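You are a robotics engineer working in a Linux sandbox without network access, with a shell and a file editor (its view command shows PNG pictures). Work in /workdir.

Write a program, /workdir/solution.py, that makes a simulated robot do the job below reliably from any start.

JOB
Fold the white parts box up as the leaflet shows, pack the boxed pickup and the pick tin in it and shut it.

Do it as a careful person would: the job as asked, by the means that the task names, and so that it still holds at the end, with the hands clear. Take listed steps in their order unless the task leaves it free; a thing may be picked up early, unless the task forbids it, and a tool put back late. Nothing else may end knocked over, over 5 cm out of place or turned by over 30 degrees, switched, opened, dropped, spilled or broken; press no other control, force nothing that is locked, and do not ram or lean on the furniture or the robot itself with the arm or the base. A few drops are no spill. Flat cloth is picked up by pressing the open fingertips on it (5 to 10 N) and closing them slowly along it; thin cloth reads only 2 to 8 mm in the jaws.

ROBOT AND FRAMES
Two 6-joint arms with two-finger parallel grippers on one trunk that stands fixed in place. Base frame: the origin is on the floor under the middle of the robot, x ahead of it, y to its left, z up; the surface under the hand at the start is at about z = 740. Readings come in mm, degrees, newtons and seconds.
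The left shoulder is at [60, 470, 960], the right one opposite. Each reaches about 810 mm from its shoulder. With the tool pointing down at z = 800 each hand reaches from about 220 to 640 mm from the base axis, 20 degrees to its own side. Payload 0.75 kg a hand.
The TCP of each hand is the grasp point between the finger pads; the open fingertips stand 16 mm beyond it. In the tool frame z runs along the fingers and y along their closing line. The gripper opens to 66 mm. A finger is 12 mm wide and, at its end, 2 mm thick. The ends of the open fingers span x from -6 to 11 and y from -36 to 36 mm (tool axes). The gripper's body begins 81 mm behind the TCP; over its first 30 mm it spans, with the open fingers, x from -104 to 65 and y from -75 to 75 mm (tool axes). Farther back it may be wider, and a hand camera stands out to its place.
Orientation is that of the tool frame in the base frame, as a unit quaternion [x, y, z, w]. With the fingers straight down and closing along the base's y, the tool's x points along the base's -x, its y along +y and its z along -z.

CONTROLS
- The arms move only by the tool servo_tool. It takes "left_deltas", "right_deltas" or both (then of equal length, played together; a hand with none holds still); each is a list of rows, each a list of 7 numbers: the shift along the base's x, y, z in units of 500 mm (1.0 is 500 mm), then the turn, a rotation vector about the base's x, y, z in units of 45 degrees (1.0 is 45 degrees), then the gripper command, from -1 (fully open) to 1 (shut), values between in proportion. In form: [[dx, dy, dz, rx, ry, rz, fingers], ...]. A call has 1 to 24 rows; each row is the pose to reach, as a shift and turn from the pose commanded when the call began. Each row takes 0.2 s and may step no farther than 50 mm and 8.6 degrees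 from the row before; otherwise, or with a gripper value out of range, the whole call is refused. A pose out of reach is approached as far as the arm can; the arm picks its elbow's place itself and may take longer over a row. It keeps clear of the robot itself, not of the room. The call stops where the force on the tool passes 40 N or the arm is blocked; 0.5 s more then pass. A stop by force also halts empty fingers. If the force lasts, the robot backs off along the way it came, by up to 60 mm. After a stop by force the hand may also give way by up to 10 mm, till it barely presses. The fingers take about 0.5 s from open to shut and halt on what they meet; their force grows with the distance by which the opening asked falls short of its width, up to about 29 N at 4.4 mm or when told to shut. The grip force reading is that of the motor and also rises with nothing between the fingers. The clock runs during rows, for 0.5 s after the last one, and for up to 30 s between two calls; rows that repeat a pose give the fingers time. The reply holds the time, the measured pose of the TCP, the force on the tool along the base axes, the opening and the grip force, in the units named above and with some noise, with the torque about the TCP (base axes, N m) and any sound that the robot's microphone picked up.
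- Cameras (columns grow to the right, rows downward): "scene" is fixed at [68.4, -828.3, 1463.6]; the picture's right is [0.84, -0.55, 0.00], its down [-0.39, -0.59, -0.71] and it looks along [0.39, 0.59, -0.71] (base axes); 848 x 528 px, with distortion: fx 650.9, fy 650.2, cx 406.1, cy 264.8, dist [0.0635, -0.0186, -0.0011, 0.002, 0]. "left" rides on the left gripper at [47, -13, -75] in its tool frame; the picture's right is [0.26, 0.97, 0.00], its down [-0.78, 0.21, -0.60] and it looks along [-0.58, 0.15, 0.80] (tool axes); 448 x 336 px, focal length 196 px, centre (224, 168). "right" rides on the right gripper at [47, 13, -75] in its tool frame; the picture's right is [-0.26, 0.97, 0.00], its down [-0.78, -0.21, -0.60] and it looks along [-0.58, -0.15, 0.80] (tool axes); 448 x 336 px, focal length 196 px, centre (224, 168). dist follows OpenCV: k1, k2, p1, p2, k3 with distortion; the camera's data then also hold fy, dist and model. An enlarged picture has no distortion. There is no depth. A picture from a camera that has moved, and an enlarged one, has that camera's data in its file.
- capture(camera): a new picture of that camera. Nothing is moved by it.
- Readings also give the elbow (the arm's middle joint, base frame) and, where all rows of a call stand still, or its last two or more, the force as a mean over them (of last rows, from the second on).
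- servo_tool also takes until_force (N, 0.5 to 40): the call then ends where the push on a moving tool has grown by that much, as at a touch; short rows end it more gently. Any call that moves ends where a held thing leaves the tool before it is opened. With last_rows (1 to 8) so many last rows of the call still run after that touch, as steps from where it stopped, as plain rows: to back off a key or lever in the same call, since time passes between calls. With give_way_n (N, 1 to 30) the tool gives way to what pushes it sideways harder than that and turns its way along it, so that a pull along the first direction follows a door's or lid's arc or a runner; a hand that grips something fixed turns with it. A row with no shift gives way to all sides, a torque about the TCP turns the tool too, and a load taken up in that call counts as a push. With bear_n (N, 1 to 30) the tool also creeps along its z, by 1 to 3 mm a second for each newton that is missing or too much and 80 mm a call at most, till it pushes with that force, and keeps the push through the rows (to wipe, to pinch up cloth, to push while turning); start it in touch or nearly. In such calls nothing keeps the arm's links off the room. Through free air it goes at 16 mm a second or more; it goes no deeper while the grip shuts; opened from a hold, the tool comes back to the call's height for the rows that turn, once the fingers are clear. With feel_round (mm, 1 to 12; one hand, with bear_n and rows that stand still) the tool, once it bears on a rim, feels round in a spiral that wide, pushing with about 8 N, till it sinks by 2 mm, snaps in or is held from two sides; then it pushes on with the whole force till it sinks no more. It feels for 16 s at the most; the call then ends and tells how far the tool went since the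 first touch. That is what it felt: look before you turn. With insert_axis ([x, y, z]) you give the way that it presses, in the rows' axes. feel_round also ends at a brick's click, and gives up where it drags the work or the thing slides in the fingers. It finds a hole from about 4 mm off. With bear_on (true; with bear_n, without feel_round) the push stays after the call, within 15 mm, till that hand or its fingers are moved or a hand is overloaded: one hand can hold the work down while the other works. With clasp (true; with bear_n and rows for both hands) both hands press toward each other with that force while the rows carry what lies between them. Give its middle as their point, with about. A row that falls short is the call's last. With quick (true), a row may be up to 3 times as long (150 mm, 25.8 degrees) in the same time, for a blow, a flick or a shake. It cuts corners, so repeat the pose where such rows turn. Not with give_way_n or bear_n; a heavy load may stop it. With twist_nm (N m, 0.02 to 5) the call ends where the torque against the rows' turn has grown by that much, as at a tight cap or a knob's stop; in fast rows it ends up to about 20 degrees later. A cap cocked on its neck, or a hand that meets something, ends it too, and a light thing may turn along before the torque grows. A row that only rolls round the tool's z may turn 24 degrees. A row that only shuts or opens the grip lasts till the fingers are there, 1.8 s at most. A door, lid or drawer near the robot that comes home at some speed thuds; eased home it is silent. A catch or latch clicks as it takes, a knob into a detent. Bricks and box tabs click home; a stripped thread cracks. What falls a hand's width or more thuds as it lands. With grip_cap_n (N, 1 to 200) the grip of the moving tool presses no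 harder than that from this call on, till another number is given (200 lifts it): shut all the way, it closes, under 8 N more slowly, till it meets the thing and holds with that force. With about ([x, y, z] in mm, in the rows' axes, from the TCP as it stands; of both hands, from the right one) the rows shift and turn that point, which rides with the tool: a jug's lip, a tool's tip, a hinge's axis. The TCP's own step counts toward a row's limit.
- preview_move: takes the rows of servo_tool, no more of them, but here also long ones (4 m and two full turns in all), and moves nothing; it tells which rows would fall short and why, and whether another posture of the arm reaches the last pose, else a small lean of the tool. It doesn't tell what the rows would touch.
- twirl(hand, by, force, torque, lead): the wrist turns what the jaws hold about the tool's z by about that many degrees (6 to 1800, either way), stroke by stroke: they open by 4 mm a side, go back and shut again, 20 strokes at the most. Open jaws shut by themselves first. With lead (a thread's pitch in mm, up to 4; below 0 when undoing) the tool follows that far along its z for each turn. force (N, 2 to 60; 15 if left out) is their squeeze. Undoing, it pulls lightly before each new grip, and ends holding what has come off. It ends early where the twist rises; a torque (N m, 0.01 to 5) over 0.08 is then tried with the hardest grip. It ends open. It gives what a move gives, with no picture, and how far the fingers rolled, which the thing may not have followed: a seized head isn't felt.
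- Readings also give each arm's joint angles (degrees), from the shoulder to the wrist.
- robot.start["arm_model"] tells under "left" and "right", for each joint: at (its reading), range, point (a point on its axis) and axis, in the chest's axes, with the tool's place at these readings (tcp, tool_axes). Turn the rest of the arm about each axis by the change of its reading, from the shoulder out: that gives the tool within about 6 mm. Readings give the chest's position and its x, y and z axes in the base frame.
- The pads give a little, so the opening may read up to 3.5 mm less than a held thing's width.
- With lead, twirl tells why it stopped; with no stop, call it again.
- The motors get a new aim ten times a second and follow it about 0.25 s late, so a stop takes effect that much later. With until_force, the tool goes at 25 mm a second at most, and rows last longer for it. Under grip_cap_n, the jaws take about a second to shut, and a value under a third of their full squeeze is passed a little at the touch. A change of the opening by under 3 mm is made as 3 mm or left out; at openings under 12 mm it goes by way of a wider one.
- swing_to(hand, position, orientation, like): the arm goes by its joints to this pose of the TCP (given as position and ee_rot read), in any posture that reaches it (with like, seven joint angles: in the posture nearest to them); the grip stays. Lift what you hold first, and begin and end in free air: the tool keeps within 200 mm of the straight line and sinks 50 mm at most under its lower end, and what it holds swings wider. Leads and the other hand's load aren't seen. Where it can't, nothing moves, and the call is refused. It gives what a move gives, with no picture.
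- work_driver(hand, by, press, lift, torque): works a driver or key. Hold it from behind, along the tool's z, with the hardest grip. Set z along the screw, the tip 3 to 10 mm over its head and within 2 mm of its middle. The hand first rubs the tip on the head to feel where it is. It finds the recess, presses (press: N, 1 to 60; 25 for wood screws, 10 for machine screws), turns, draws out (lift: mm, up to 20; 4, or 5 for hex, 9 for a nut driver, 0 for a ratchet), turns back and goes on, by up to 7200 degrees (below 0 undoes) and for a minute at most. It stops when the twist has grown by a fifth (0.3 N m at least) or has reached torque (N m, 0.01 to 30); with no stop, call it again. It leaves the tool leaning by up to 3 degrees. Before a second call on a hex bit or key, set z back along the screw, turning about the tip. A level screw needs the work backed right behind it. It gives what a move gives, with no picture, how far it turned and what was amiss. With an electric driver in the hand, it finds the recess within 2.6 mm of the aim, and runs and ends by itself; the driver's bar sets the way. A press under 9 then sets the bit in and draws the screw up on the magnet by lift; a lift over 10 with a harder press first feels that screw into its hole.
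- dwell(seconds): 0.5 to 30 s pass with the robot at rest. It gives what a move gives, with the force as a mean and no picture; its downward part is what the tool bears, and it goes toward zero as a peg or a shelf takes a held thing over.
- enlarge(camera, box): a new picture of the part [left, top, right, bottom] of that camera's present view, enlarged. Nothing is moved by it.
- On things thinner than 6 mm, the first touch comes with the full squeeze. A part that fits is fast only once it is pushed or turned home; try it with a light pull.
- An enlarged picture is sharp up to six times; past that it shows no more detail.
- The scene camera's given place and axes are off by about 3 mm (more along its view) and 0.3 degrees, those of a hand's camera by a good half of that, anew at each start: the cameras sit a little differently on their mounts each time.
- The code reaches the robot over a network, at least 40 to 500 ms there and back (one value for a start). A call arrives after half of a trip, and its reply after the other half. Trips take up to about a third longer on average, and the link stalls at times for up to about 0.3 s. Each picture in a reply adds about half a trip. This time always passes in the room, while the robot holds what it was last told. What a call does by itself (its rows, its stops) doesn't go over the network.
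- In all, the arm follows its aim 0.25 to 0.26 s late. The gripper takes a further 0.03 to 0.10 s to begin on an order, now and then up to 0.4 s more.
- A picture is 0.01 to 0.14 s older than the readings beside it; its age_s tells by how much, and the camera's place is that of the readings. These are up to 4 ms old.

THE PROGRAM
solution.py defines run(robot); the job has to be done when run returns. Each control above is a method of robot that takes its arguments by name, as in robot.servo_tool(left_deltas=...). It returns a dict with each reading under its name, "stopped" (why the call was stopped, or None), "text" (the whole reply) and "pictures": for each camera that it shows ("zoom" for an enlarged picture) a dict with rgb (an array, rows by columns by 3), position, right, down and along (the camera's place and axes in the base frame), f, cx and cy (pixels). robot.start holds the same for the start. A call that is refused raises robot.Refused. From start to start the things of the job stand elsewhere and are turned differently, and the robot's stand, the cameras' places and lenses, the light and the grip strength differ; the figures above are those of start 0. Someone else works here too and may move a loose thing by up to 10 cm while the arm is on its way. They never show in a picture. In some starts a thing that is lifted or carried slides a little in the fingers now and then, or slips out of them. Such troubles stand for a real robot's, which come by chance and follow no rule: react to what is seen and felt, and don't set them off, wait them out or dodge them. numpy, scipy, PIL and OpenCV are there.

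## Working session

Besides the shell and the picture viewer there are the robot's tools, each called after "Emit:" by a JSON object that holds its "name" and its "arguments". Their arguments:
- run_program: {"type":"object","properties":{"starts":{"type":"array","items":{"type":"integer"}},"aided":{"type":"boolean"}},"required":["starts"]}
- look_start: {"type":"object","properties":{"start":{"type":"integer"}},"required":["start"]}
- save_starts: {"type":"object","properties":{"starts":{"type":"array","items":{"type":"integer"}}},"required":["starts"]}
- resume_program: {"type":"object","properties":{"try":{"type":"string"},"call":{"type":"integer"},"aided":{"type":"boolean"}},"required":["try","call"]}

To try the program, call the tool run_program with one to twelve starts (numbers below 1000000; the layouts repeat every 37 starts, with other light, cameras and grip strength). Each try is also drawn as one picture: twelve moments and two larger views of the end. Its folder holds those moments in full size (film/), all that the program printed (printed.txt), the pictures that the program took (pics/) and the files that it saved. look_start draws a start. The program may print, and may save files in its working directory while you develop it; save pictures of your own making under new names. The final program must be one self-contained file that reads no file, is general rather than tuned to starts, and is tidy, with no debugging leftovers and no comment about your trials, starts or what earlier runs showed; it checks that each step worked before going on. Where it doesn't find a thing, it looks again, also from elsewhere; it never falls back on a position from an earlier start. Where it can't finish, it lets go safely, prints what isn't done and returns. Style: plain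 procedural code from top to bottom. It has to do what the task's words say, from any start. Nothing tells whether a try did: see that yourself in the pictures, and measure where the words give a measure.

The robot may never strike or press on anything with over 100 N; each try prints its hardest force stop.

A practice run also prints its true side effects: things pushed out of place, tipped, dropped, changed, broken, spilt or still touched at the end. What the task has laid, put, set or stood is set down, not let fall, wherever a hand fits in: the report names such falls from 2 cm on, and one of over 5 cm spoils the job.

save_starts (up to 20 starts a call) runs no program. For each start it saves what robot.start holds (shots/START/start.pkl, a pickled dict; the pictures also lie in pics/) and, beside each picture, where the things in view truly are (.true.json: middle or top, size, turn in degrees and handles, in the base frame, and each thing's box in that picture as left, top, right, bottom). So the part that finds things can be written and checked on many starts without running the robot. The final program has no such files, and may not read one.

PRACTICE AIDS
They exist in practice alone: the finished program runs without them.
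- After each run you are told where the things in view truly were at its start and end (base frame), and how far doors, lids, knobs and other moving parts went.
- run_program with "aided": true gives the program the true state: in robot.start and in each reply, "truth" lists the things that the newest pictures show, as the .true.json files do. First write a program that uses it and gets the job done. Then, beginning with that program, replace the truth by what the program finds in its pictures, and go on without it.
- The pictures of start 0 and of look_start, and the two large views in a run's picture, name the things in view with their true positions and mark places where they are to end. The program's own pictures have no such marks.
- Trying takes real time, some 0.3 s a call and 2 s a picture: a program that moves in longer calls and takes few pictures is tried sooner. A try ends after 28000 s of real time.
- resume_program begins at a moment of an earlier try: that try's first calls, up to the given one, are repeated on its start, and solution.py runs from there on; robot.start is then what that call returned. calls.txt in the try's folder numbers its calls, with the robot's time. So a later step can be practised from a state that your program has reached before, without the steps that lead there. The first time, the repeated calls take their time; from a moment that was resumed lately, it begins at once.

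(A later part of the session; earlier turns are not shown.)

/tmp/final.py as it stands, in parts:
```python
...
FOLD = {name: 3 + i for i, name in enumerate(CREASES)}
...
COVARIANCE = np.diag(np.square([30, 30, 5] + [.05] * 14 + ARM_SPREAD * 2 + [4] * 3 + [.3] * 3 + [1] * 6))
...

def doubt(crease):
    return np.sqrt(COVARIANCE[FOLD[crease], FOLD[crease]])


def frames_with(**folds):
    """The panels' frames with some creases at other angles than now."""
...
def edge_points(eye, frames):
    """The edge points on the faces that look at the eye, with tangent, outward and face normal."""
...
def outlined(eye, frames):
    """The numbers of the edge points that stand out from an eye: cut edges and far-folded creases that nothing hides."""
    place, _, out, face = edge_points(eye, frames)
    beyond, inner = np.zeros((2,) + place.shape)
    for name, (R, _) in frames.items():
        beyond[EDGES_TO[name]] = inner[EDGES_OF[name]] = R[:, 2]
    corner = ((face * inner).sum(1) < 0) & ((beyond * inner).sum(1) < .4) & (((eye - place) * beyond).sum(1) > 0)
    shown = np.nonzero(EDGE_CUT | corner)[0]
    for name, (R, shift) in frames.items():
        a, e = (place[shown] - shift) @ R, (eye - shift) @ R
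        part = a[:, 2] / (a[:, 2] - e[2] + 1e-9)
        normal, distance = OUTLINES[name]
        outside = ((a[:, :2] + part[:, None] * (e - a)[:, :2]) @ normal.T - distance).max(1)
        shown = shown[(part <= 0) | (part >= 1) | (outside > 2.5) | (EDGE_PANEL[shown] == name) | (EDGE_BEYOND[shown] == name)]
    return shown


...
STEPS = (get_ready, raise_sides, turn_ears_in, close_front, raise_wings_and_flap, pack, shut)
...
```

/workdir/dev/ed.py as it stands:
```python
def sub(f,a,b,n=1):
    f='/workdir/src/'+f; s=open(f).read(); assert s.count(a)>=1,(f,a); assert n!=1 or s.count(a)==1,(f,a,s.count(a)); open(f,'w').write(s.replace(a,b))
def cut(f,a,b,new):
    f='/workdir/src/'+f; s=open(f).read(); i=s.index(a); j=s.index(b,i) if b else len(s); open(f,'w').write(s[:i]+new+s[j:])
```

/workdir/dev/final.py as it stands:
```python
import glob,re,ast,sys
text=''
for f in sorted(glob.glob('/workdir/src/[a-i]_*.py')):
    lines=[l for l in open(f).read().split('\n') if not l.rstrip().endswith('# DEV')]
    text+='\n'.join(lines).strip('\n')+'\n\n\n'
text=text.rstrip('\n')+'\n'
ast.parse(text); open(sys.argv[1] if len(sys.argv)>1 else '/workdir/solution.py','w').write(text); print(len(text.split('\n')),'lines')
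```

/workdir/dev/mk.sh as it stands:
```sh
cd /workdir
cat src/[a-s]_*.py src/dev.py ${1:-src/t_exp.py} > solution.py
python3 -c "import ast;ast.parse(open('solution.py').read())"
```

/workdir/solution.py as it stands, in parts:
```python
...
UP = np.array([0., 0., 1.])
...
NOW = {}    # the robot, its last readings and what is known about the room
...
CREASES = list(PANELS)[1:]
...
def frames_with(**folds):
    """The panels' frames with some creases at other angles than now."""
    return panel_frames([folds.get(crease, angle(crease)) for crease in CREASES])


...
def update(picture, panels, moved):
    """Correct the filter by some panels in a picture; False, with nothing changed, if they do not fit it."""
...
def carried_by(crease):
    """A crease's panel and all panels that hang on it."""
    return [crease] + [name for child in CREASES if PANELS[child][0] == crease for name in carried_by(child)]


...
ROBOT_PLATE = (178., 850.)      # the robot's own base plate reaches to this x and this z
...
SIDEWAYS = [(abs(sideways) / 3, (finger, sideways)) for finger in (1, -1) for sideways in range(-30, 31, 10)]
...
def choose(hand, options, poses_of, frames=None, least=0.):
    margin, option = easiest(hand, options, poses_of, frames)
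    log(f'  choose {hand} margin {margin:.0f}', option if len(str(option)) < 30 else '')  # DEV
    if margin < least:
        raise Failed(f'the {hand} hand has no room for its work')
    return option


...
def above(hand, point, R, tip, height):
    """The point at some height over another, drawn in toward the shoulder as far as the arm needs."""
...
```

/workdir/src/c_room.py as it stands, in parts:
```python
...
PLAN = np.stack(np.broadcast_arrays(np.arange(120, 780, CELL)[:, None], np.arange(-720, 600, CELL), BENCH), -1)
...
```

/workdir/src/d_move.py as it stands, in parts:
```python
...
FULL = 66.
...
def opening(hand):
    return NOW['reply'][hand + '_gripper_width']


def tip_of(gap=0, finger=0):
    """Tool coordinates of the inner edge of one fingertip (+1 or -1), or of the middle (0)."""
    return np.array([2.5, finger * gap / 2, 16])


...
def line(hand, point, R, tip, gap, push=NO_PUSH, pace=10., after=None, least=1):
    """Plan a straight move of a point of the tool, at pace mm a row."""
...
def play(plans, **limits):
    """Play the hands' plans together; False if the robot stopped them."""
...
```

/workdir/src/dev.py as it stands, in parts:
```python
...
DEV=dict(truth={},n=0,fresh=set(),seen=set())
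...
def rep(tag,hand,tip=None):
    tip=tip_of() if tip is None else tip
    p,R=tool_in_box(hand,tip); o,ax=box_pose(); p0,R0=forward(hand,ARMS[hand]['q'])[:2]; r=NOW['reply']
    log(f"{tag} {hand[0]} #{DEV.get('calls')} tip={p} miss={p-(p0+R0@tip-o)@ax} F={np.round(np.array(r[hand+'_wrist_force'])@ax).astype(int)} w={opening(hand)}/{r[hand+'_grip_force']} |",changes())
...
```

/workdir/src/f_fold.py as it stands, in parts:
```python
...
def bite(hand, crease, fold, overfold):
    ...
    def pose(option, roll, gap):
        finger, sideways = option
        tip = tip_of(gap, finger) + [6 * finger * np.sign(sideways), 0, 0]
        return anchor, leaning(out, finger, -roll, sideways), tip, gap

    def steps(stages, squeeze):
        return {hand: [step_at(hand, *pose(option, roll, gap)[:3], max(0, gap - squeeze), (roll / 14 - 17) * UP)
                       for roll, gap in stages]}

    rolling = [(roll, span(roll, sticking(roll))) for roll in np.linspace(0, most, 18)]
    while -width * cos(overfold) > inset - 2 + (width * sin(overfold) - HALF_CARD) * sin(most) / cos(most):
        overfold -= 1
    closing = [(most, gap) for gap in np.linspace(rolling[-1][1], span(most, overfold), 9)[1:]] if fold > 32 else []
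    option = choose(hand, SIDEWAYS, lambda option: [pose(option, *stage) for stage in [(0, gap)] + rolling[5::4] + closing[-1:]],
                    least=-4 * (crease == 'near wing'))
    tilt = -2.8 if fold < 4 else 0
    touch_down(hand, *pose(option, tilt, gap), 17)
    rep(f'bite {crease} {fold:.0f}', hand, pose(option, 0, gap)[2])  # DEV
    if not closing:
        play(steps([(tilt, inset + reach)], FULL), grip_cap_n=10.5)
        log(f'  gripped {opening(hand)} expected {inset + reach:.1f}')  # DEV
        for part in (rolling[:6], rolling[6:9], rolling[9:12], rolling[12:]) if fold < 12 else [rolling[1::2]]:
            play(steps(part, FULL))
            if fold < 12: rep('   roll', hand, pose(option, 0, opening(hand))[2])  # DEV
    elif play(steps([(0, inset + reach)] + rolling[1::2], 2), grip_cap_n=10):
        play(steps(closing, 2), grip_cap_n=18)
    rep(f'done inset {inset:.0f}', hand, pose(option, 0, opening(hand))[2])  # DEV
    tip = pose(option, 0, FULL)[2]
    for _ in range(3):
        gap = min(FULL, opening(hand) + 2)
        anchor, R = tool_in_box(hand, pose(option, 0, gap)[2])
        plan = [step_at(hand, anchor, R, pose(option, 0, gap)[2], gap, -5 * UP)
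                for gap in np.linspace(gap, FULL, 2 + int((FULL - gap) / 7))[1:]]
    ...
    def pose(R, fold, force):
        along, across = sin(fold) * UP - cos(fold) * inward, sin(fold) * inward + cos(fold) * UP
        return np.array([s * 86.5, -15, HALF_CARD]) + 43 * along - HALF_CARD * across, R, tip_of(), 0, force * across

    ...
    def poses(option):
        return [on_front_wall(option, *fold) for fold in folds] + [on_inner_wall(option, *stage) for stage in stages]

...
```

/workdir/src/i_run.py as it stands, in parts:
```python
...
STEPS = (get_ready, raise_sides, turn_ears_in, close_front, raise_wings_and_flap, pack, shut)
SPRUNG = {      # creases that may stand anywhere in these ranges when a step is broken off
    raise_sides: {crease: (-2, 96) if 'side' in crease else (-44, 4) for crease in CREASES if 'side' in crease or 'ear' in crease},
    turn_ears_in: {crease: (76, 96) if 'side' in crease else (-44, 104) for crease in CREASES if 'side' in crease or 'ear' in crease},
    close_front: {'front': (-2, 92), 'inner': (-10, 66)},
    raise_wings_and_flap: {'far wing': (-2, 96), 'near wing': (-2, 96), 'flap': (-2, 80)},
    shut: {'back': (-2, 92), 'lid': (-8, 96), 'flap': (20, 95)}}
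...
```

```bash
cd /workdir; python3 - <<'E'
exec(open('/workdir/dev/ed.py').read())
sub('f_fold.py',"tilt = -2.8 if fold < 4 else 0","tilt = np.interp(fold, [2, 10], [-4, 0])     # down to the edge of a panel that still lies flat")
sub('f_fold.py',"""        for part in (rolling[:6], rolling[6:9], rolling[9:12], rolling[12:]) if fold < 12 else [rolling[1::2]]:
            play(steps(part, FULL))
            if fold < 12: rep('   roll', hand, pose(option, 0, opening(hand))[2])  # DEV
""","""        play(steps(rolling if fold < 12 else rolling[1::2], FULL))
""")
E
cat src/c_room.py src/g_pack.py
```

```text
# ---------------------------------------------------------------- seeing the room

CELL = 3.
PLAN = np.stack(np.broadcast_arrays(np.arange(120, 780, CELL)[:, None], np.arange(-720, 600, CELL), BENCH), -1)


def cells(points):
    """Row and column in the plan of the bench."""
    index = np.round((np.asarray(points)[..., :2] - PLAN[0, 0, :2]) / CELL).astype(int)
    return tuple(np.moveaxis(np.clip(index, 0, np.array(PLAN.shape[:2]) - 1), -1, 0))


def disc(radius):
    return cv2.getStructuringElement(cv2.MORPH_ELLIPSE, (2 * radius + 1,) * 2)


def from_above(picture, image):
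    return sample(cv2.GaussianBlur(np.float32(image), (0, 0), .7), np.clip(project(picture, PLAN), -9, 9999))


def onto_bench(eye, points, level=BENCH):
    """Where the rays from an eye through some points meet a level."""
    return eye + (points - eye) * (eye[2] - level) / (eye[2] - points[..., 2:])


def search(picture):
    """Likely places (x, y, turn) of the blank, as it is now folded, anywhere on the bench. Directions are complex
    numbers here; squared, they match edges whichever side is the brighter."""
    slope = np.tensordot([1, 1j], np.gradient(cv2.GaussianBlur(from_above(picture, picture['grey']), (0, 0), 1)), 1)
    slope *= cv2.erode(from_above(picture, picture['free']), disc(1)) / np.maximum(np.abs(slope), .02)
    eye, _, frames = view_of(picture, MEAN)
    place, along, out, face = [column[outlined(eye, frames)] for column in edge_points(eye, frames)]
    at, ahead, outside = [onto_bench(eye, place + step, 0) @ [1, 1j, 0] for step in (0, along, out)]
    normal = np.exp(1j * np.angle(1j * (ahead - at)))
    normal *= np.where(((outside - at) / normal).real > 0, -1, 1)
    spins, scores = np.arange(-180, 180, 2), []
    for spin in np.exp(1j * np.radians(spins)):
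        index = tuple(np.clip(np.round(part(at * spin) / CELL).astype(int) + 130, 0, 260) for part in (np.real, np.imag))
        scores.append(0)
        for power, weight in ((1, face[:, 2] > .8), (2, 1)):
            pattern = np.zeros((261, 261), complex)
            np.add.at(pattern, index, weight * (normal * spin) ** power)
            scores[-1] += sum(cv2.filter2D(np.float32(part(slope ** power)), -1, np.float32(part(pattern)),
                                           borderType=cv2.BORDER_CONSTANT) for part in (np.real, np.imag))
    best, spins, found = np.max(scores, axis=0), spins[np.argmax(scores, axis=0)], []
    for _ in range(12):
        cell = np.unravel_index(best.argmax(), best.shape)
        found.append(np.r_[PLAN[cell][:2], spins[cell]])
        best[np.linalg.norm(PLAN - PLAN[cell], axis=2) < 14] = 0
    return found


def locate(picture, panels):
    """Of the likely places of the blank in a picture, take the one that fits best; False if none fits well."""
    before, spread, fits = MEAN.copy(), COVARIANCE.copy(), []
    for place in search(picture):
        expect(PLACE, place, [30, 30, 5])
        x, _, shown, good = fit_edges(picture, MEAN, panels, 12)
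        fits.append((good.sum() / (len(shown) + 20), x[PLACE]))
    share, place = max(fits, key=lambda fit: fit[0])
    log('  locate', picture['camera'], [(round(float(a), 2), b) for a, b in sorted(fits, key=lambda fit: -fit[0])[:3]])  # DEV
    MEAN[:], COVARIANCE[:] = before, spread
    if share > .55:
        expect(PLACE, place, [30, 30, 5])
    return share > .55


def covered_by(picture, bodies, margin):
    """The cells of the plan that some convex bodies (base frame) hide from a picture's camera."""
    mask = np.zeros(PLAN.shape[:2], np.uint8)
    for body in bodies:
        cv2.fillConvexPoly(mask, cv2.convexHull(np.int32(cells(onto_bench(camera_pose(picture)[0], body))[::-1]).T), 1)
    return cv2.dilate(mask, disc(int(margin / CELL))) > 0


def panel_corners():
    origin, axes = box_pose()
    return [origin + (np.c_[PANELS[name][3], np.zeros(len(PANELS[name][3]))] @ R.T + shift) @ axes.T
            for name, (R, shift) in panel_frames(MEAN[3:17]).items()]


def distance_from(mask):
    """How far each cell of the plan is from a mask; less than nothing inside it."""
    outside, inside = [cv2.distanceTransform(np.uint8(part), cv2.DIST_L2, 5).clip(0, 333) for part in (~mask, mask)]
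    return CELL * (outside - inside)


def map_room(picture):
    """Note the bench's front edge, how much bare bench each place has round it, and where the leaflet stands."""
    rgb, visible = from_above(picture, picture['rgb']), from_above(picture, picture['free']) > .99
    own = covered_by(picture, panel_corners() + [item_corners(item, PLACES[item]) for item in PLACES], 12)
    middle = (np.abs(PLAN[..., :2] - [440, -50]) < [110, 380]).all(2)
    rgb = (rgb + 5) / (np.median(rgb[middle & visible & ~own], axis=0) + 5)
    shade = rgb.mean(2)
    smooth = np.linalg.norm(np.gradient(np.log(cv2.GaussianBlur(shade, (0, 0), .8))), axis=0) < .035
    plain = cv2.morphologyEx(np.uint8(visible & smooth & (np.ptp(rgb, axis=2) < .12 * shade) & ~own), cv2.MORPH_OPEN, disc(2))
    count, labels = cv2.connectedComponents(plain, connectivity=4)
    patches = [labels == k for k in range(1, count)]
    patches = [patch for patch in patches if patch.sum() > 300 and .75 < np.median(shade[patch]) < 1.13]
    bare = np.any([patch for patch in patches if PLAN[patch][:, 0].max() > 330 and PLAN[patch][:, 0].min() < 520], axis=0)
    NOW['edge'] = PLAN[np.argmax(bare.sum(1) > 25), 0, 0] - 2 * CELL
    NOW['room'] = distance_from(~(bare | own & (PLAN[..., 0] > NOW['edge'])))
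    bright = np.uint8(~np.any(patches, axis=0) & ~own & (shade > .9) & (PLAN[..., 0] > 480))
    bright = cv2.morphologyEx(cv2.morphologyEx(bright, cv2.MORPH_CLOSE, disc(2)), cv2.MORPH_OPEN, disc(6))
    behind = np.zeros_like(bright)
    for outline in cv2.findContours(bright, cv2.RETR_EXTERNAL, cv2.CHAIN_APPROX_SIMPLE)[0]:
        if cv2.contourArea(outline) > 1000:
            cv2.fillConvexPoly(behind, cv2.convexHull(outline), 1)
    NOW['leaflet'] = distance_from(behind > 0)
    show_room(picture, bare, behind > 0)  # DEV


# ---------------------------------------------------------------- seeing the things to pack

ITEMS = {       # colour channel, height, width in the jaws, outline
    'pickup': (2, 21., 45., [(47.5 * a, 22.5 * b) for a in (1, -1) for b in (1, -1)]),
    'tin': (0, 19., 50., [(25 * cos(a), 25 * sin(a)) for a in range(0, 360, 12)])}
PLACES = {}     # x, y, turn and the height of what it stands on, base frame
COMPASS = np.array([(cos(a), sin(a)) for a in range(0, 360, 8)])


def item_corners(item, place):
    _, height, _, outline = ITEMS[item]
    return np.array([(*at, z) for at in outline for z in (0, height)]) @ turn(0, 0, place[2]).T + place[[0, 1, 3]]


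def coloured(picture, channel, least):
    """Mask of the pixels that are blue (2) or red (0) by at least some share, whatever the colour of the light."""
    rgb = cv2.GaussianBlur(np.float32(picture['rgb']), (0, 0), .7 if least > .1 else 1.2)
    light = np.median(rgb[picture['grey'] > .45], axis=0)
    rgb *= 128 / light
    own, green, other = rgb[..., channel], rgb[..., 1], rgb[..., 2 - channel]
    mask = (own - np.maximum(green, other) > 5 + least * own) & (green - other < (1.2 if channel else .45) * (own - green))
    return cv2.morphologyEx(np.uint8(mask), cv2.MORPH_CLOSE, disc(2))


def hulls_in(mask):
    """Convex outlines of a mask's larger patches, singly and in groups, since glare may split a thing."""
    patches = [patch for patch in cv2.findContours(mask, cv2.RETR_EXTERNAL, cv2.CHAIN_APPROX_NONE)[0] if cv2.contourArea(patch) > 25]
    patches = sorted(patches, key=cv2.contourArea, reverse=True)
    groups = [[patch] for patch in patches] + [group for count in (2, 3) for group in itertools.combinations(patches[:5], count)]
    hulls = [(cv2.convexHull(np.vstack(group)), sum(map(cv2.contourArea, group))) for group in groups]
    return [np.float64(hull[:, 0]) for hull, area in hulls if 120 < cv2.contourArea(hull) < 6 * area]


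def fit_item(picture, item, outline):
    """The place at which an item fills an outline of pixels, and the mean miss in mm; None if it cannot."""
    eye, R = camera_pose(picture)
    height = ITEMS[item][1]
    ray = R @ [*((outline.mean(0) - [picture['cx'], picture['cy']]) / picture['f']), 1]
    if ray[2] > -.2:
        return None
    middle = onto_bench(eye, eye + ray, BENCH + height)
    origin, axes = box_pose()
    level = BENCH + 2 * HALF_CARD * (np.abs((middle - origin) @ axes)[:2] < 80).all()
    scale = (middle - eye) @ R[:, 2] / picture['f']
    reach = outline @ COMPASS.T
    clear = sample(picture['open'], (outline[reach.argmax(0)] + 3 * COMPASS)[None])[0] > .99

    def misses(x):
        model = project(picture, item_corners(item, np.r_[x[:3], level])) @ COMPASS.T
        return np.r_[((model.max(0) + x[3] - reach.max(0)) * scale)[clear], 2 * x[3]]

    if clear.mean() < .55:
        return None
    fit = min((least_squares(misses, [*middle[:2], spin, 0], loss='soft_l1', max_nfev=25)
               for spin in ((0, 60, 120) if item == 'pickup' else (0,))), key=lambda fit: fit.cost)
    return np.r_[fit.x[:3], level], np.abs(fit.fun).mean()


def see_item(picture, item):
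    """Find an item in a picture, by ever paler colours till it fits well, and note its place."""
    fits = []
    for least in (.14, .08, .04, .01):
        if not any(miss < .8 for _, miss in fits):
            found = [fit_item(picture, item, hull) for hull in hulls_in(coloured(picture, ITEMS[item][0], least))]
            fits += [fit for fit in found if fit and fit[1] < 2.2 and fit[0][0] > NOW['edge'] + 10 and abs(fit[0][1]) < 450]
    fits.sort(key=lambda fit: fit[1])
    show_item(picture, item, fits[:2])  # DEV
    if fits:
        PLACES[item] = fits[0][0]
    return bool(fits)

# ---------------------------------------------------------------- moving the things to pack

def find_item(item):
    for picture in views(('left', 380, 200), ('left', 450, 20), ('left', 330, 330)):
        if see_item(picture, item):
            return
    raise Failed(f'the {item} is nowhere to be seen')


def grasp(place, lean, gap, up=0.):
    """The left hand's pose for an item at a place; the jaws close across the place's direction."""
    point = in_box([place[0], place[1], place[3] + 12.5 + 4 * abs(sin(lean)) + up])
    return point, turn(0, 0, place[2] - MEAN[2]) @ turn(0, lean, 0) @ DOWN, tip_of() - [0, 0, 7], gap


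def room_round(item, place, points):
    """The least room, from all but the item itself, at some points (along, across, up) of a place."""
    points = np.array(points, float) @ turn(0, 0, place[2]).T + place[[0, 1, 3]]
    room = np.minimum(NOW['room'][cells(points)], card_distance(in_box(points), panel_frames(MEAN[3:17]))).min()
    for other in set(PLACES) - {item}:
        outline = cv2.convexHull(np.float32(item_corners(other, PLACES[other])[:, :2]))
        room = min(room, *(-cv2.pointPolygonTest(outline, tuple(point[:2]), True) for point in points))
    return room


def finger_room(item, place):
    return room_round(item, place, [(0, side * across, up) for side in (1, -1) for across, up in ((37, 18), (45, 30))])


def body_room(item, place):
    outline = np.array(ITEMS[item][3])
    points = outline[::3] if item == 'tin' else outline[0] * list(itertools.product(np.linspace(-1, 1, 7), (-1, 0, 1)))
    return room_round(item, place, [(*at, 24) for at in points] + [(0, 0, 24)])


def carry_height():
    """How high an item is lifted: no higher than the walls need."""
    return 76. if angle('far side') > 5 else 34.


def ways_to_take(item):
    x, y, spin, level = PLACES[item]
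    return [np.array([x, y, yaw, level]) for yaw in (range(0, 360, 20) if item == 'tin' else (spin, spin + 180))]


def plan_carry(item, goals):
    """The lean of the hand, its direction at the item and the place, of some (cost, place), that go best together."""
    takes = [(max(0, 16 - finger_room(item, take)) + abs((take[2] + 230) % 360 - 180) / 90, take) for take in ways_to_take(item)]
    goals = [(cost, place + [0, 0, half, 0]) for cost, place in goals for half in (0, 180)]
    plans = []
    for lean in (0, 12, -12, 24, -24, 36, -36):
        def poses(place):
            return [grasp(place, lean, FULL, up) for up in ((0, carry_height()) if place[3] > BENCH else (0,))]

        (first, take), (second, goal) = easiest('left', takes, poses), easiest('left', goals, poses)
        if min(first, second) > 0:
            plans.append((min(first, second, 14) - abs(lean) / 4 + min(finger_room(item, take), 12), lean, take, goal))
    if not plans:
        raise Failed(f'the {item} is out of reach')
    log(f'  carry {item}', max(plans, key=lambda plan: plan[0]))  # DEV
    return max(plans, key=lambda plan: plan[0])[1:]


def spot_item(item, place, lean):
    """Look at an item from over a place, and from beside that if it glares or a finger hides it."""
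    for offset, up in (((0, 0), 70), ((-30, 25), 90), ((-45, -20), 120)):
        point, R, tip, gap = grasp(place + [*offset, 0, 0], lean, FULL, up)
        fly('left', above('left', point, R, tip, 0), R, tip, gap)
        if see_item(photo('left'), item):
            return
    find_item(item)


def holding(item):
    return ARMS['left']['gap'] == 0 and abs(opening('left') - ITEMS[item][2]) < 5


def stays_at(item, take):
    """Whether an item was last seen at about a place, which is then made exact."""
    shift, spin = PLACES[item] - take, (PLACES[item][2] - take[2] + 90) % 180 - 90
    shift[2] = spin if item == 'pickup' else 0
    take += shift
    return np.linalg.norm(shift) < 16


def pick_up(item, take, lean):
    """Close the jaws on an item, with a last look from close by; False if it is gone from its place."""
    spot_item(item, take, lean)
    if not stays_at(item, take):
        return False
    gap = ITEMS[item][2] + 10 if finger_room(item, take) < 3 or take[3] > BENCH else FULL
    fly('left', *grasp(take, lean, gap, 30), height=60)
    if see_item(photo('left'), item) and not stays_at(item, take):
        return False
    glide('left', line('left', *grasp(take, lean, gap), pace=7, after=line('left', *grasp(take, lean, gap, 24))))
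    play({'left': line('left', *grasp(take, lean, 0), least=7)}, grip_cap_n=20)
    rep(f'took {item}', 'left', grasp(take, lean, 0)[2])  # DEV
    if holding(item):
        glide('left', line('left', *grasp(take, lean, 0, 20), pace=7))
    return holding(item)


def move_over(goal, lean):
    """Lift what the hand holds and carry it, level, to over a place."""
    point, R, tip, _ = grasp(goal, lean, 0, carry_height())
    start, axes = tool_in_box('left', tip)
    plan = line('left', above('left', start, axes, tip, point[2]), axes, tip, 0, pace=15)
    change = solve('left', above('left', point, R, tip, 0), R, tip) - plan[-1][0]
    spin = np.degrees(np.arctan2(axes[:, 1] @ np.cross(R[:, 1], UP), axes[:, 1] @ R[:, 1]))
    spin += 360 * round((change[0] - change[5] - spin) / 360)
    for left in np.linspace(1, 0, 9)[1:]:
        via, turned = point + left * (start - point) * [1, 1, 0], turn(0, 0, -left * spin) @ R
        plan = line('left', above('left', via, turned, tip, 0), turned, tip, 0, pace=22, after=plan)
    glide('left', plan)


def set_down(item, goal, lean):
    """Lower an item at a place till it bears; False if it is lost on the way or comes down on something."""
    point, R, tip, _ = grasp(goal, lean, 0)
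    move_over(goal, lean)
    if goal[3] > BENCH:
        watch('left')
    glide('left', line('left', point + 14 * UP, R, tip, 0, pace=12))
    plan = line('left', point - UP, R, tip, 0, pace=4)
    done = holding(item) and play({'left': line('left', point - UP, R, tip, 0, -2 * UP, after=plan)})
    rep('set', 'left', tip)  # DEV
    if holding(item) and tool_in_box('left', tip)[0][2] > point[2] + 6.5:
        log('  comes down on something')  # DEV
        if goal[3] == BENCH:
            NOW['room'] = np.minimum(NOW['room'], np.linalg.norm(PLAN[..., :2] - goal[:2], axis=2) - 20)
        return False
    return done


def carry(item, places):
    """Take an item from above and set it down at one of some places; False if it moves or slips away."""
    lean, take, goal = plan_carry(item, places(item))
    try:
        done = pick_up(item, take, lean) and set_down(item, goal, lean)
    except Failed as trouble:
        print(f'carrying the {item}: {trouble}')
        log('  carry:', trouble)  # DEV
        done = False
    if holding(item) and not done:
        set_down(item, take, lean)
    point, R = tool_in_box('left', tip_of())
    play({'left': line('left', point, R, tip_of(), max(opening('left'), ITEMS[item][2] + 9), least=4)})
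    play({'left': rise('left', 90)})
    if done:
        spot_item(item, goal, lean)
    else:
        find_item(item)
        find_blank()
    return done


def packed(item):
    corners = in_box(item_corners(item, PLACES[item]))
    return (np.abs(corners[:, 0]) < 76).all() and (np.abs(corners[:, 1] + 8) < 72).all() and angle('front') > 80


def in_the_way(item, place, margin=0.):
    x, y = item_corners(item, place).T[:2] - [[work_x()], [margin]]
    return ((y < 110) & (x < 170 + margin) | (y < 182) & (np.abs(x) < 125 + margin)).any()


def free_places(item):
    """The roomiest places, with a cost, on the bench to the left of the work."""
    places = []
    for x, y, yaw in itertools.product(range(270, 610, 12), range(140, 400, 7), (0, 90)):
        place = np.array([x, y, yaw, BENCH], float)
        if x > NOW['edge'] + 55 and NOW['room'][cells(place)] > 10 and not in_the_way(item, place, 5):
            reach = max(0, np.linalg.norm(place[:2] - SHOULDER['left'][:2]) - 540)
            room = 2 * min(body_room(item, place), 12) + min(finger_room(item, place), 12)
            places.append((abs(y - 235) / 15 + abs(x - PLACES[item][0]) / 60 + reach / 4 - room, place))
    return sorted(places, key=lambda pair: pair[0])[:30]


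def clear_way():
    """Stand the things to pack aside, if they lie where the blank is to be folded."""
    for item in ITEMS:
        find_item(item)
    for _ in range(12):
        blocking = [item for item in ('tin', 'pickup') if in_the_way(item, PLACES[item])]
        if not blocking:
            return
        carry(blocking[0], free_places)
    raise Failed('the things to pack stay in the way')


def places_inside(item):
    """The roomiest places, with a cost, on the box's floor; the pickup goes along one side."""
    origin, axes = box_pose()
    spots = itertools.product((-36, 36), (-8,), (90,))
    if item == 'tin':
        spots = itertools.product((-40, 0, 40), (-42, -25, -8, 10, 26), (0, 90))
    places = [np.r_[(origin + axes @ [u, v, 0])[:2], MEAN[2] + yaw, BENCH + 2 * HALF_CARD] for u, v, yaw in spots]
    return sorted(((-min(body_room(item, place), 16) - min(finger_room(item, place), 16), place) for place in places),
                  key=lambda pair: pair[0])[:6]


def pack():
    """Set both things in the box. One that is far off is first brought nearer; one that fell in is set down anew."""
    for item in ITEMS:
        find_item(item)
        for _ in range(8):
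            if not packed(item):
                find_blank()
                bring_to(PACKING)
                far = np.linalg.norm(PLACES[item][:2] - SHOULDER['left'][:2]) > 620 and PLACES[item][3] == BENCH
                laid = carry(item, free_places if far else places_inside)
                if not laid and packed(item) and max(finger_room(item, take) for take in ways_to_take(item)) > 2:
                    carry(item, places_inside)
        if not packed(item):
            raise Failed(f'the {item} is not in the box')
```

```bash
cd /workdir; python3 - <<'E'
t=open('src/a_base.py').read()
doc='''"""Fold the white parts box, pack the boxed pickup and the pick tin in it, and shut it.

The blank is followed as a set of hinged panels, fitted to its edges in the pictures; the same fit
gives the errors of the arms and cameras. Each crease is folded far over, so that it springs back to
where it is needed, and is measured before the next. The steps are listed in STEPS, at the end.
Units are mm, degrees and newtons.
"""
'''
if not t.startswith('"""'): open('src/a_base.py','w').write(doc+t)
E
cp src/t_full.txt src/t_exp.py; cat src/t_exp.py; python3 dev/final.py /tmp/final.py; python3 -m pyflakes /tmp/final.py 2>&1 | head; python3 - <<'E'
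import ast,builtins
src=open('/tmp/final.py').read(); tree=ast.parse(src)
defined=set(dir(builtins))
for n in ast.walk(tree):
    if isinstance(n,(ast.FunctionDef,ast.ClassDef)): defined.add(n.name)
    elif isinstance(n,ast.arg): defined.add(n.arg)
    elif isinstance(n,ast.Name) and isinstance(n.ctx,ast.Store): defined.add(n.id)
    elif isinstance(n,ast.alias): defined.add((n.asname or n.name).split('.')[0])
    elif isinstance(n,ast.ExceptHandler) and n.name: defined.add(n.name)
used={n.id for n in ast.walk(tree) if isinstance(n,ast.Name) and isinstance(n.ctx,ast.Load)}
print('undefined',used-defined)
top={n.name for n in tree.body if isinstance(n,ast.FunctionDef)}|{t.id for n in tree.body if isinstance(n,ast.Assign) for t in ast.walk(n) if isinstance(t,ast.Name) and isinstance(t.ctx,ast.Store) and t.id.isupper()}
print('unused',top-used)
# unused locals
for f in ast.walk(tree):
    if isinstance(f,ast.FunctionDef):
        st={n.id for n in ast.walk(f) if isinstance(n,ast.Name) and isinstance(n.ctx,ast.Store)}|{a.arg for a in ast.walk(f) if isinstance(a,ast.arg)}
        ld={n.id for n in ast.walk(f) if isinstance(n,ast.Name) and isinstance(n.ctx,ast.Load)}
        if st-ld-{'_'}: print(f.name,st-ld-{'_'})
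print('long',[(i+1,len(l)) for i,l in enumerate(src.split('\n')) if len(l)>132])
E
sh dev/mk.sh
```

```text
whole_job=run
def run(robot):
    DEV.update(most=4); note(robot.start); DEV['calls']=0
    whole_job(robot)
1993 lines
python3.13: No module named pyflakes
undefined set()
unused {'run', 'doubt'}
outlined {'out'}
long [(604, 133), (826, 140), (1380, 134), (1954, 136), (1961, 134)]
```

```bash
cd /workdir; python3 - <<'E'
exec(open('/workdir/dev/ed.py').read())
sub('b_see.py',"""def doubt(crease):
    return np.sqrt(COVARIANCE[FOLD[crease], FOLD[crease]])


""","")
open('src/dev.py','a').write("\ndef doubt(crease):\n    return np.sqrt(COVARIANCE[FOLD[crease], FOLD[crease]])\n")
sub('b_see.py',"    place, _, out, face = edge_points(eye, frames)\n    beyond","    place, _, _, face = edge_points(eye, frames)\n    beyond")
E
for n in 604 826 1380 1954 1961; do sed -n ${n}p /tmp/final.py; done
```

```text
    patches = [patch for patch in cv2.findContours(mask, cv2.RETR_EXTERNAL, cv2.CHAIN_APPROX_NONE)[0] if cv2.contourArea(patch) > 25]
    NOW.update(robot=robot, reply=robot.start, mount={}, clicks=0, tucked=False, edge=ROBOT_PLATE[0], leaflet=np.full(PLAN.shape[:2], 999.))
    option = choose(hand, SIDEWAYS, lambda option: [pose[:4] for pose in poses(option)[::3]], frames_with(front=90, top=90, inner=90))
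            play({hand: line(hand, above(hand, point - 45 * R[:, 2] + 15 * UP, R, tip_of(), 0), R, tip_of(), gap, pace=15, after=plan)})
    turn_ears_in: {crease: (76, 96) if 'side' in crease else (-44, 104) for crease in CREASES if 'side' in crease or 'ear' in crease},
```

```bash
cd /workdir; python3 - <<'E'
exec(open('/workdir/dev/ed.py').read())
sub('c_room.py',"""    patches = [patch for patch in cv2.findContours(mask, cv2.RETR_EXTERNAL, cv2.CHAIN_APPROX_NONE)[0] if cv2.contourArea(patch) > 25]
    patches = sorted(patches, key=cv2.contourArea, reverse=True)
""","""    patches = cv2.findContours(mask, cv2.RETR_EXTERNAL, cv2.CHAIN_APPROX_NONE)[0]
    patches = sorted((patch for patch in patches if cv2.contourArea(patch) > 25), key=cv2.contourArea, reverse=True)
""")
sub('d_move.py',"""    NOW.update(robot=robot, reply=robot.start, mount={}, clicks=0, tucked=False, edge=ROBOT_PLATE[0], leaflet=np.full(PLAN.shape[:2], 999.))
""","""    NOW.update(robot=robot, reply=robot.start, mount={}, clicks=0, tucked=False)
    NOW.update(edge=ROBOT_PLATE[0], leaflet=np.full(PLAN.shape[:2], 999.))
""")
sub('f_fold.py',"""    option = choose(hand, SIDEWAYS, lambda option: [pose[:4] for pose in poses(option)[::3]], frames_with(front=90, top=90, inner=90))
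""","""    option = choose(hand, SIDEWAYS, lambda option: [pose[:4] for pose in poses(option)[::3]],
                    frames_with(front=90, top=90, inner=90))
""")
sub('i_run.py',"""            play({hand: line(hand, above(hand, point - 45 * R[:, 2] + 15 * UP, R, tip_of(), 0), R, tip_of(), gap, pace=15, after=plan)})
""","""            away = above(hand, point - 45 * R[:, 2] + 15 * UP, R, tip_of(), 0)
            play({hand: line(hand, away, R, tip_of(), gap, pace=15, after=plan)})
""")
sub('i_run.py',"""    raise_sides: {crease: (-2, 96) if 'side' in crease else (-44, 4) for crease in CREASES if 'side' in crease or 'ear' in crease},
    turn_ears_in: {crease: (76, 96) if 'side' in crease else (-44, 104) for crease in CREASES if 'side' in crease or 'ear' in crease},
""","""    raise_sides: {crease: (-2, 96) if 'side' in crease else (-44, 4) for crease in SIDES_AND_EARS},
    turn_ears_in: {crease: (76, 96) if 'side' in crease else (-44, 104) for crease in SIDES_AND_EARS},
""")
sub('i_run.py',"SPRUNG = {      #","SIDES_AND_EARS = carried_by('far side') + carried_by('near side')\nSPRUNG = {      #")
E
sh dev/mk.sh; python3 -c "
exec(open('solution.py').read()); print(SPRUNG[raise_sides]); print([c for c in CREASES if 'side' in c or 'ear' in c])"
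```

```text
{'far side': (-2, 96), 'far front ear': (-44, 4), 'far back ear': (-44, 4), 'near side': (-2, 96), 'near front ear': (-44, 4), 'near back ear': (-44, 4)}
['far side', 'far front ear', 'far back ear', 'near side', 'near front ear', 'near back ear', 'near wing']
```

Emit:
{"name": "run_program", "arguments": {"starts": [148,149,153,156,158,161,165,167,152,150,155,164], "aided": true}}

```text
start 148: the program ran to its end; ended at 1652 s after 818 calls; force stops 0; side effects: none; picture: runs/068_start148/film.png
truly, at the start (base frame, mm): white parts box middle [440.0, -264.0, 741.0], turned 179.0 degrees; boxed pickup middle [420.0, 114.0, 750.0], turned 105.0 degrees; white parts box inside top [440.0, -266.0, 743.0], turned 179.0 degrees; pick tin middle [436.0, -1.0, 749.0], turned -179.0 degrees; white parts box right back ear middle [326.0, -370.0, 741.0], turned to 0.0 degrees (shut 90.0, open 0.0); white parts box back wall middle [438.0, -372.0, 741.0], turned to -0.0 degrees (shut 90.0, open 0.0); white parts box right side middle [328.0, -263.0, 741.0], turned to 0.0 degrees (shut 90.0, open 0.0); white parts box right lid wing middle [335.0, -475.0, 741.0], turned to 0.0 degrees (shut 90.0, open 0.0); white parts box lid middle [437.0, -474.0, 741.0], turned to 0.0 degrees (shut 90.0, open 0.0); white parts box left back ear middle [550.0, -373.0, 741.0], turned to 0.0 degrees (shut 90.0, open 0.0); white parts box right front ear middle [329.0, -155.0, 741.0], turned to -0.0 degrees (shut 90.0, open 0.0); white parts box left side middle [552.0, -266.0, 741.0], turned to 0.0 degrees (shut 90.0, open 0.0); white parts box front wall middle [441.0, -157.0, 741.0], turned to -0.0 degrees (shut 90.0, open 0.0); white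 parts box left lid wing middle [539.0, -478.0, 741.0], turned to 0.0 degrees (shut 90.0, open 0.0); white parts box wall top middle [442.0, -128.0, 741.0], turned to -0.0 degrees (shut 90.0, open 0.0); white parts box lid flap middle [436.0, -571.0, 741.0], turned to 0.0 degrees (shut 90.0, open 0.0)
truly, at the end (base frame, mm): white parts box middle [401.0, -38.0, 741.0], turned -180.0 degrees; white parts box inside top [401.0, -40.0, 743.0], turned -180.0 degrees; red jack plug middle [423.0, 377.0, 747.0], turned -90.0 degrees; bush nut middle [291.0, -705.0, 753.0], turned -90.0 degrees; bush nut middle [291.0, -747.0, 753.0], turned -90.0 degrees; green power lead middle [340.0, 271.0, 743.0]; green power plug middle [433.0, 302.0, 745.0], turned -90.0 degrees; bush nut middle [291.0, -789.0, 753.0], turned -90.0 degrees; peg board middle [274.0, -810.0, 749.0], turned -90.0 degrees; green power plug middle [433.0, 238.0, 745.0], turned -90.0 degrees; wiring chart middle [736.0, 550.0, 873.0], turned -90.0 degrees
truly, parts that move: white parts box right back ear turns from 90 (shut) to 0 (open) degrees: 0 at the start, -55.8 to 172 on the way, 89.5 at the end; white parts box back wall turns from 90 (shut) to 0 (open) degrees: -0 at the start, -0.3 to 90.6 on the way, 87.7 at the end; white parts box right side turns from 90 (shut) to 0 (open) degrees: 0 at the start, 0 to 156.7 on the way, 89.8 at the end; white parts box right lid wing turns from 90 (shut) to 0 (open) degrees: 0 at the start, 0 to 172 on the way, 90.2 at the end; white parts box lid turns from 90 (shut) to 0 (open) degrees: 0 at the start, -0.4 to 94.8 on the way, 94.8 at the end; white parts box left back ear turns from 90 (shut) to 0 (open) degrees: 0 at the start, -73.1 to 172 on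 the way, 89.5 at the end; white parts box right front ear turns from 90 (shut) to 0 (open) degrees: -0 at the start, -55.6 to 172 on the way, 89.6 at the end; white parts box left side turns from 90 (shut) to 0 (open) degrees: 0 at the start, 0 to 161.6 on the way, 89.8 at the end
The box is folded, packed and shut.

start 149: the program ran to its end; ended at 2206 s after 946 calls; force stops 0; side effects: none; picture: runs/068_start149/film.png
truly, at the start (base frame, mm): white parts box middle [272.0, -65.0, 741.0], turned -168.0 degrees; boxed pickup middle [474.0, 171.0, 750.0], turned 11.0 degrees; white parts box inside top [272.0, -66.0, 743.0], turned -168.0 degrees; pick tin middle [357.0, 183.0, 749.0], turned 129.0 degrees; green power plug middle [383.0, 288.0, 745.0], turned -90.0 degrees; white parts box back wall middle [295.0, -170.0, 741.0], turned to -0.0 degrees (shut 90.0, open 0.0); white parts box left side middle [382.0, -41.0, 741.0], turned to 0.0 degrees (shut 90.0, open 0.0); white parts box front wall middle [250.0, 40.0, 741.0], turned to -0.0 degrees (shut 90.0, open 0.0); white parts box right side middle [162.0, -88.0, 741.0], turned to -0.0 degrees (shut 90.0, open 0.0); green power lead middle [290.0, 321.0, 743.0]; white parts box left back ear middle [404.0, -146.0, 741.0], turned to 0.0 degrees (shut 90.0, open 0.0); green power plug middle [383.0, 352.0, 745.0], turned -90.0 degrees; white parts box right back ear middle [185.0, -193.0, 741.0], turned to 0.0 degrees (shut 90.0, open 0.0); white parts box wall top middle [244.0, 68.0, 741.0], turned to -0.0 degrees (shut 90.0, open 0.0); white parts box left front ear middle [359.0, 64.0, 741.0], turned to -0.0 degrees (shut 90.0, open 0.0); white parts box inner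 wall middle [238.0, 96.0, 741.0], turned to -0.0 degrees (shut 90.0, open 0.0)
truly, at the end (base frame, mm): white parts box middle [408.0, -40.0, 741.0], turned 178.0 degrees; white parts box inside top [408.0, -42.0, 743.0], turned 178.0 degrees; red jack plug middle [373.0, 427.0, 747.0], turned -90.0 degrees; green power plug middle [383.0, 352.0, 745.0], turned -90.0 degrees; green power lead middle [290.0, 321.0, 743.0]; bush nut middle [241.0, -655.0, 753.0], turned -90.0 degrees; green power plug middle [383.0, 288.0, 745.0], turned -90.0 degrees; bush nut middle [241.0, -697.0, 753.0], turned -90.0 degrees; bush nut middle [241.0, -739.0, 753.0], turned -90.0 degrees; peg board middle [224.0, -760.0, 749.0], turned -90.0 degrees; white parts box right back ear middle [347.0, -117.0, 767.0], turned to 89.5 degrees (shut 90.0, open 0.0); white parts box back wall middle [405.0, -123.0, 767.0], turned to 87.7 degrees (shut 90.0, open 0.0); wiring chart middle [686.0, 600.0, 873.0], turned -90.0 degrees
truly, parts that move: white parts box back wall turns from 90 (shut) to 0 (open) degrees: -0 at the start, -0.6 to 90.7 on the way, 87.7 at the end; white parts box left side turns from 90 (shut) to 0 (open) degrees: 0 at the start, 0 to 154.5 on the way, 89.8 at the end; white parts box front wall turns from 90 (shut) to 0 (open) degrees: -0 at the start, -0.2 to 90.5 on the way, 89.5 at the end; white parts box right side turns from 90 (shut) to 0 (open) degrees: -0 at the start, -0 to 156 on the way, 90 at the end; white parts box left back ear turns from 90 (shut) to 0 (open) degrees: 0 at the start, -48.3 to 172 on the way, 89.5 at the end; white parts box right back ear turns from 90 (shut) to 0 (open) degrees: 0 at the start, -53.9 to 172 on the way,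 89.5 at the end; white parts box wall top turns from 90 (shut) to 0 (open) degrees: -0 at the start, -0 to 97.2 on the way, 94.6 at the end; white parts box left front ear turns from 90 (shut) to 0 (open) degrees: -0 at the start, -48 to 172 on the way, 89.6 at the end
raise_wings_and_flap: the far wing does not stay up
The box is folded, packed and shut.

start 153: the program ran to its end; ended at 1869 s after 892 calls; force stops 1, the hardest at 40 N; side effects: none; picture: runs/068_start153/film.png
truly, at the start (base frame, mm): white parts box middle [448.0, -93.0, 741.0], turned 163.0 degrees; boxed pickup middle [469.0, 239.0, 750.0], turned 166.0 degrees; white parts box inside top [448.0, -95.0, 743.0], turned 163.0 degrees; pick tin middle [315.0, 116.0, 749.0], turned 7.0 degrees; white parts box back wall middle [416.0, -196.0, 741.0], turned to -0.0 degrees (shut 90.0, open 0.0); white parts box right back ear middle [310.0, -162.0, 741.0], turned to 0.0 degrees (shut 90.0, open 0.0); white parts box right side middle [341.0, -60.0, 741.0], turned to 0.0 degrees (shut 90.0, open 0.0); white parts box lid middle [386.0, -293.0, 741.0], turned to 0.0 degrees (shut 90.0, open 0.0); white parts box left back ear middle [523.0, -229.0, 741.0], turned to 0.0 degrees (shut 90.0, open 0.0); white parts box left side middle [555.0, -127.0, 741.0], turned to 0.0 degrees (shut 90.0, open 0.0); white parts box right lid wing middle [288.0, -266.0, 741.0], turned to 0.0 degrees (shut 90.0, open 0.0); white parts box front wall middle [480.0, 9.0, 741.0], turned to -0.0 degrees (shut 90.0, open 0.0); white parts box right front ear middle [374.0, 43.0, 741.0], turned to -0.0 degrees (shut 90.0, open 0.0); white parts box wall top middle [489.0, 36.0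, 741.0], turned to -0.0 degrees (shut 90.0, open 0.0); white parts box left lid wing middle [482.0, -327.0, 741.0], turned to 0.0 degrees (shut 90.0, open 0.0); white parts box left front ear middle [587.0, -24.0, 741.0], turned to -0.0 degrees (shut 90.0, open 0.0)
truly, at the end (base frame, mm): white parts box middle [394.0, -45.0, 741.0], turned 178.0 degrees; white parts box inside top [394.0, -47.0, 743.0], turned 178.0 degrees; bush nut middle [291.0, -555.0, 753.0], turned -90.0 degrees; green power lead middle [340.0, 421.0, 743.0]; bush nut middle [291.0, -597.0, 753.0], turned -90.0 degrees; red jack plug middle [423.0, 527.0, 747.0], turned -90.0 degrees; green power plug middle [433.0, 452.0, 745.0], turned -90.0 degrees; green power plug middle [433.0, 388.0, 745.0], turned -90.0 degrees; bush nut middle [291.0, -639.0, 753.0], turned -90.0 degrees; peg board middle [274.0, -660.0, 749.0], turned -90.0 degrees; white parts box back wall middle [392.0, -128.0, 767.0], turned to 87.7 degrees (shut 90.0, open 0.0); machine head middle [276.0, -833.0, 759.0], turned 90.0 degrees
truly, parts that move: white parts box back wall turns from 90 (shut) to 0 (open) degrees: -0 at the start, -0.5 to 90.6 on the way, 87.7 at the end; white parts box right back ear turns from 90 (shut) to 0 (open) degrees: 0 at the start, -49.5 to 172 on the way, 89.5 at the end; white parts box right side turns from 90 (shut) to 0 (open) degrees: 0 at the start, 0 to 155 on the way, 89.7 at the end; white parts box lid turns from 90 (shut) to 0 (open) degrees: 0 at the start, -0.6 to 94.8 on the way, 94.8 at the end; white parts box left back ear turns from 90 (shut) to 0 (open) degrees: 0 at the start, -43.2 to 172 on the way, 89.5 at the end; white parts box left side turns from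 90 (shut) to 0 (open) degrees: 0 at the start, 0 to 153 on the way, 89.7 at the end; white parts box right lid wing turns from 90 (shut) to 0 (open) degrees: 0 at the start, 0 to 171.3 on the way, 93.1 at the end; white parts box front wall turns from 90 (shut) to 0 (open) degrees: -0 at the start, -0.2 to 90.6 on the way, 89.5 at the end
The box is folded, packed and shut.

start 156: the program ran to its end; ended at 2164 s after 879 calls; force stops 1, the hardest at 40 N; side effects: none; picture: runs/068_start156/film.png
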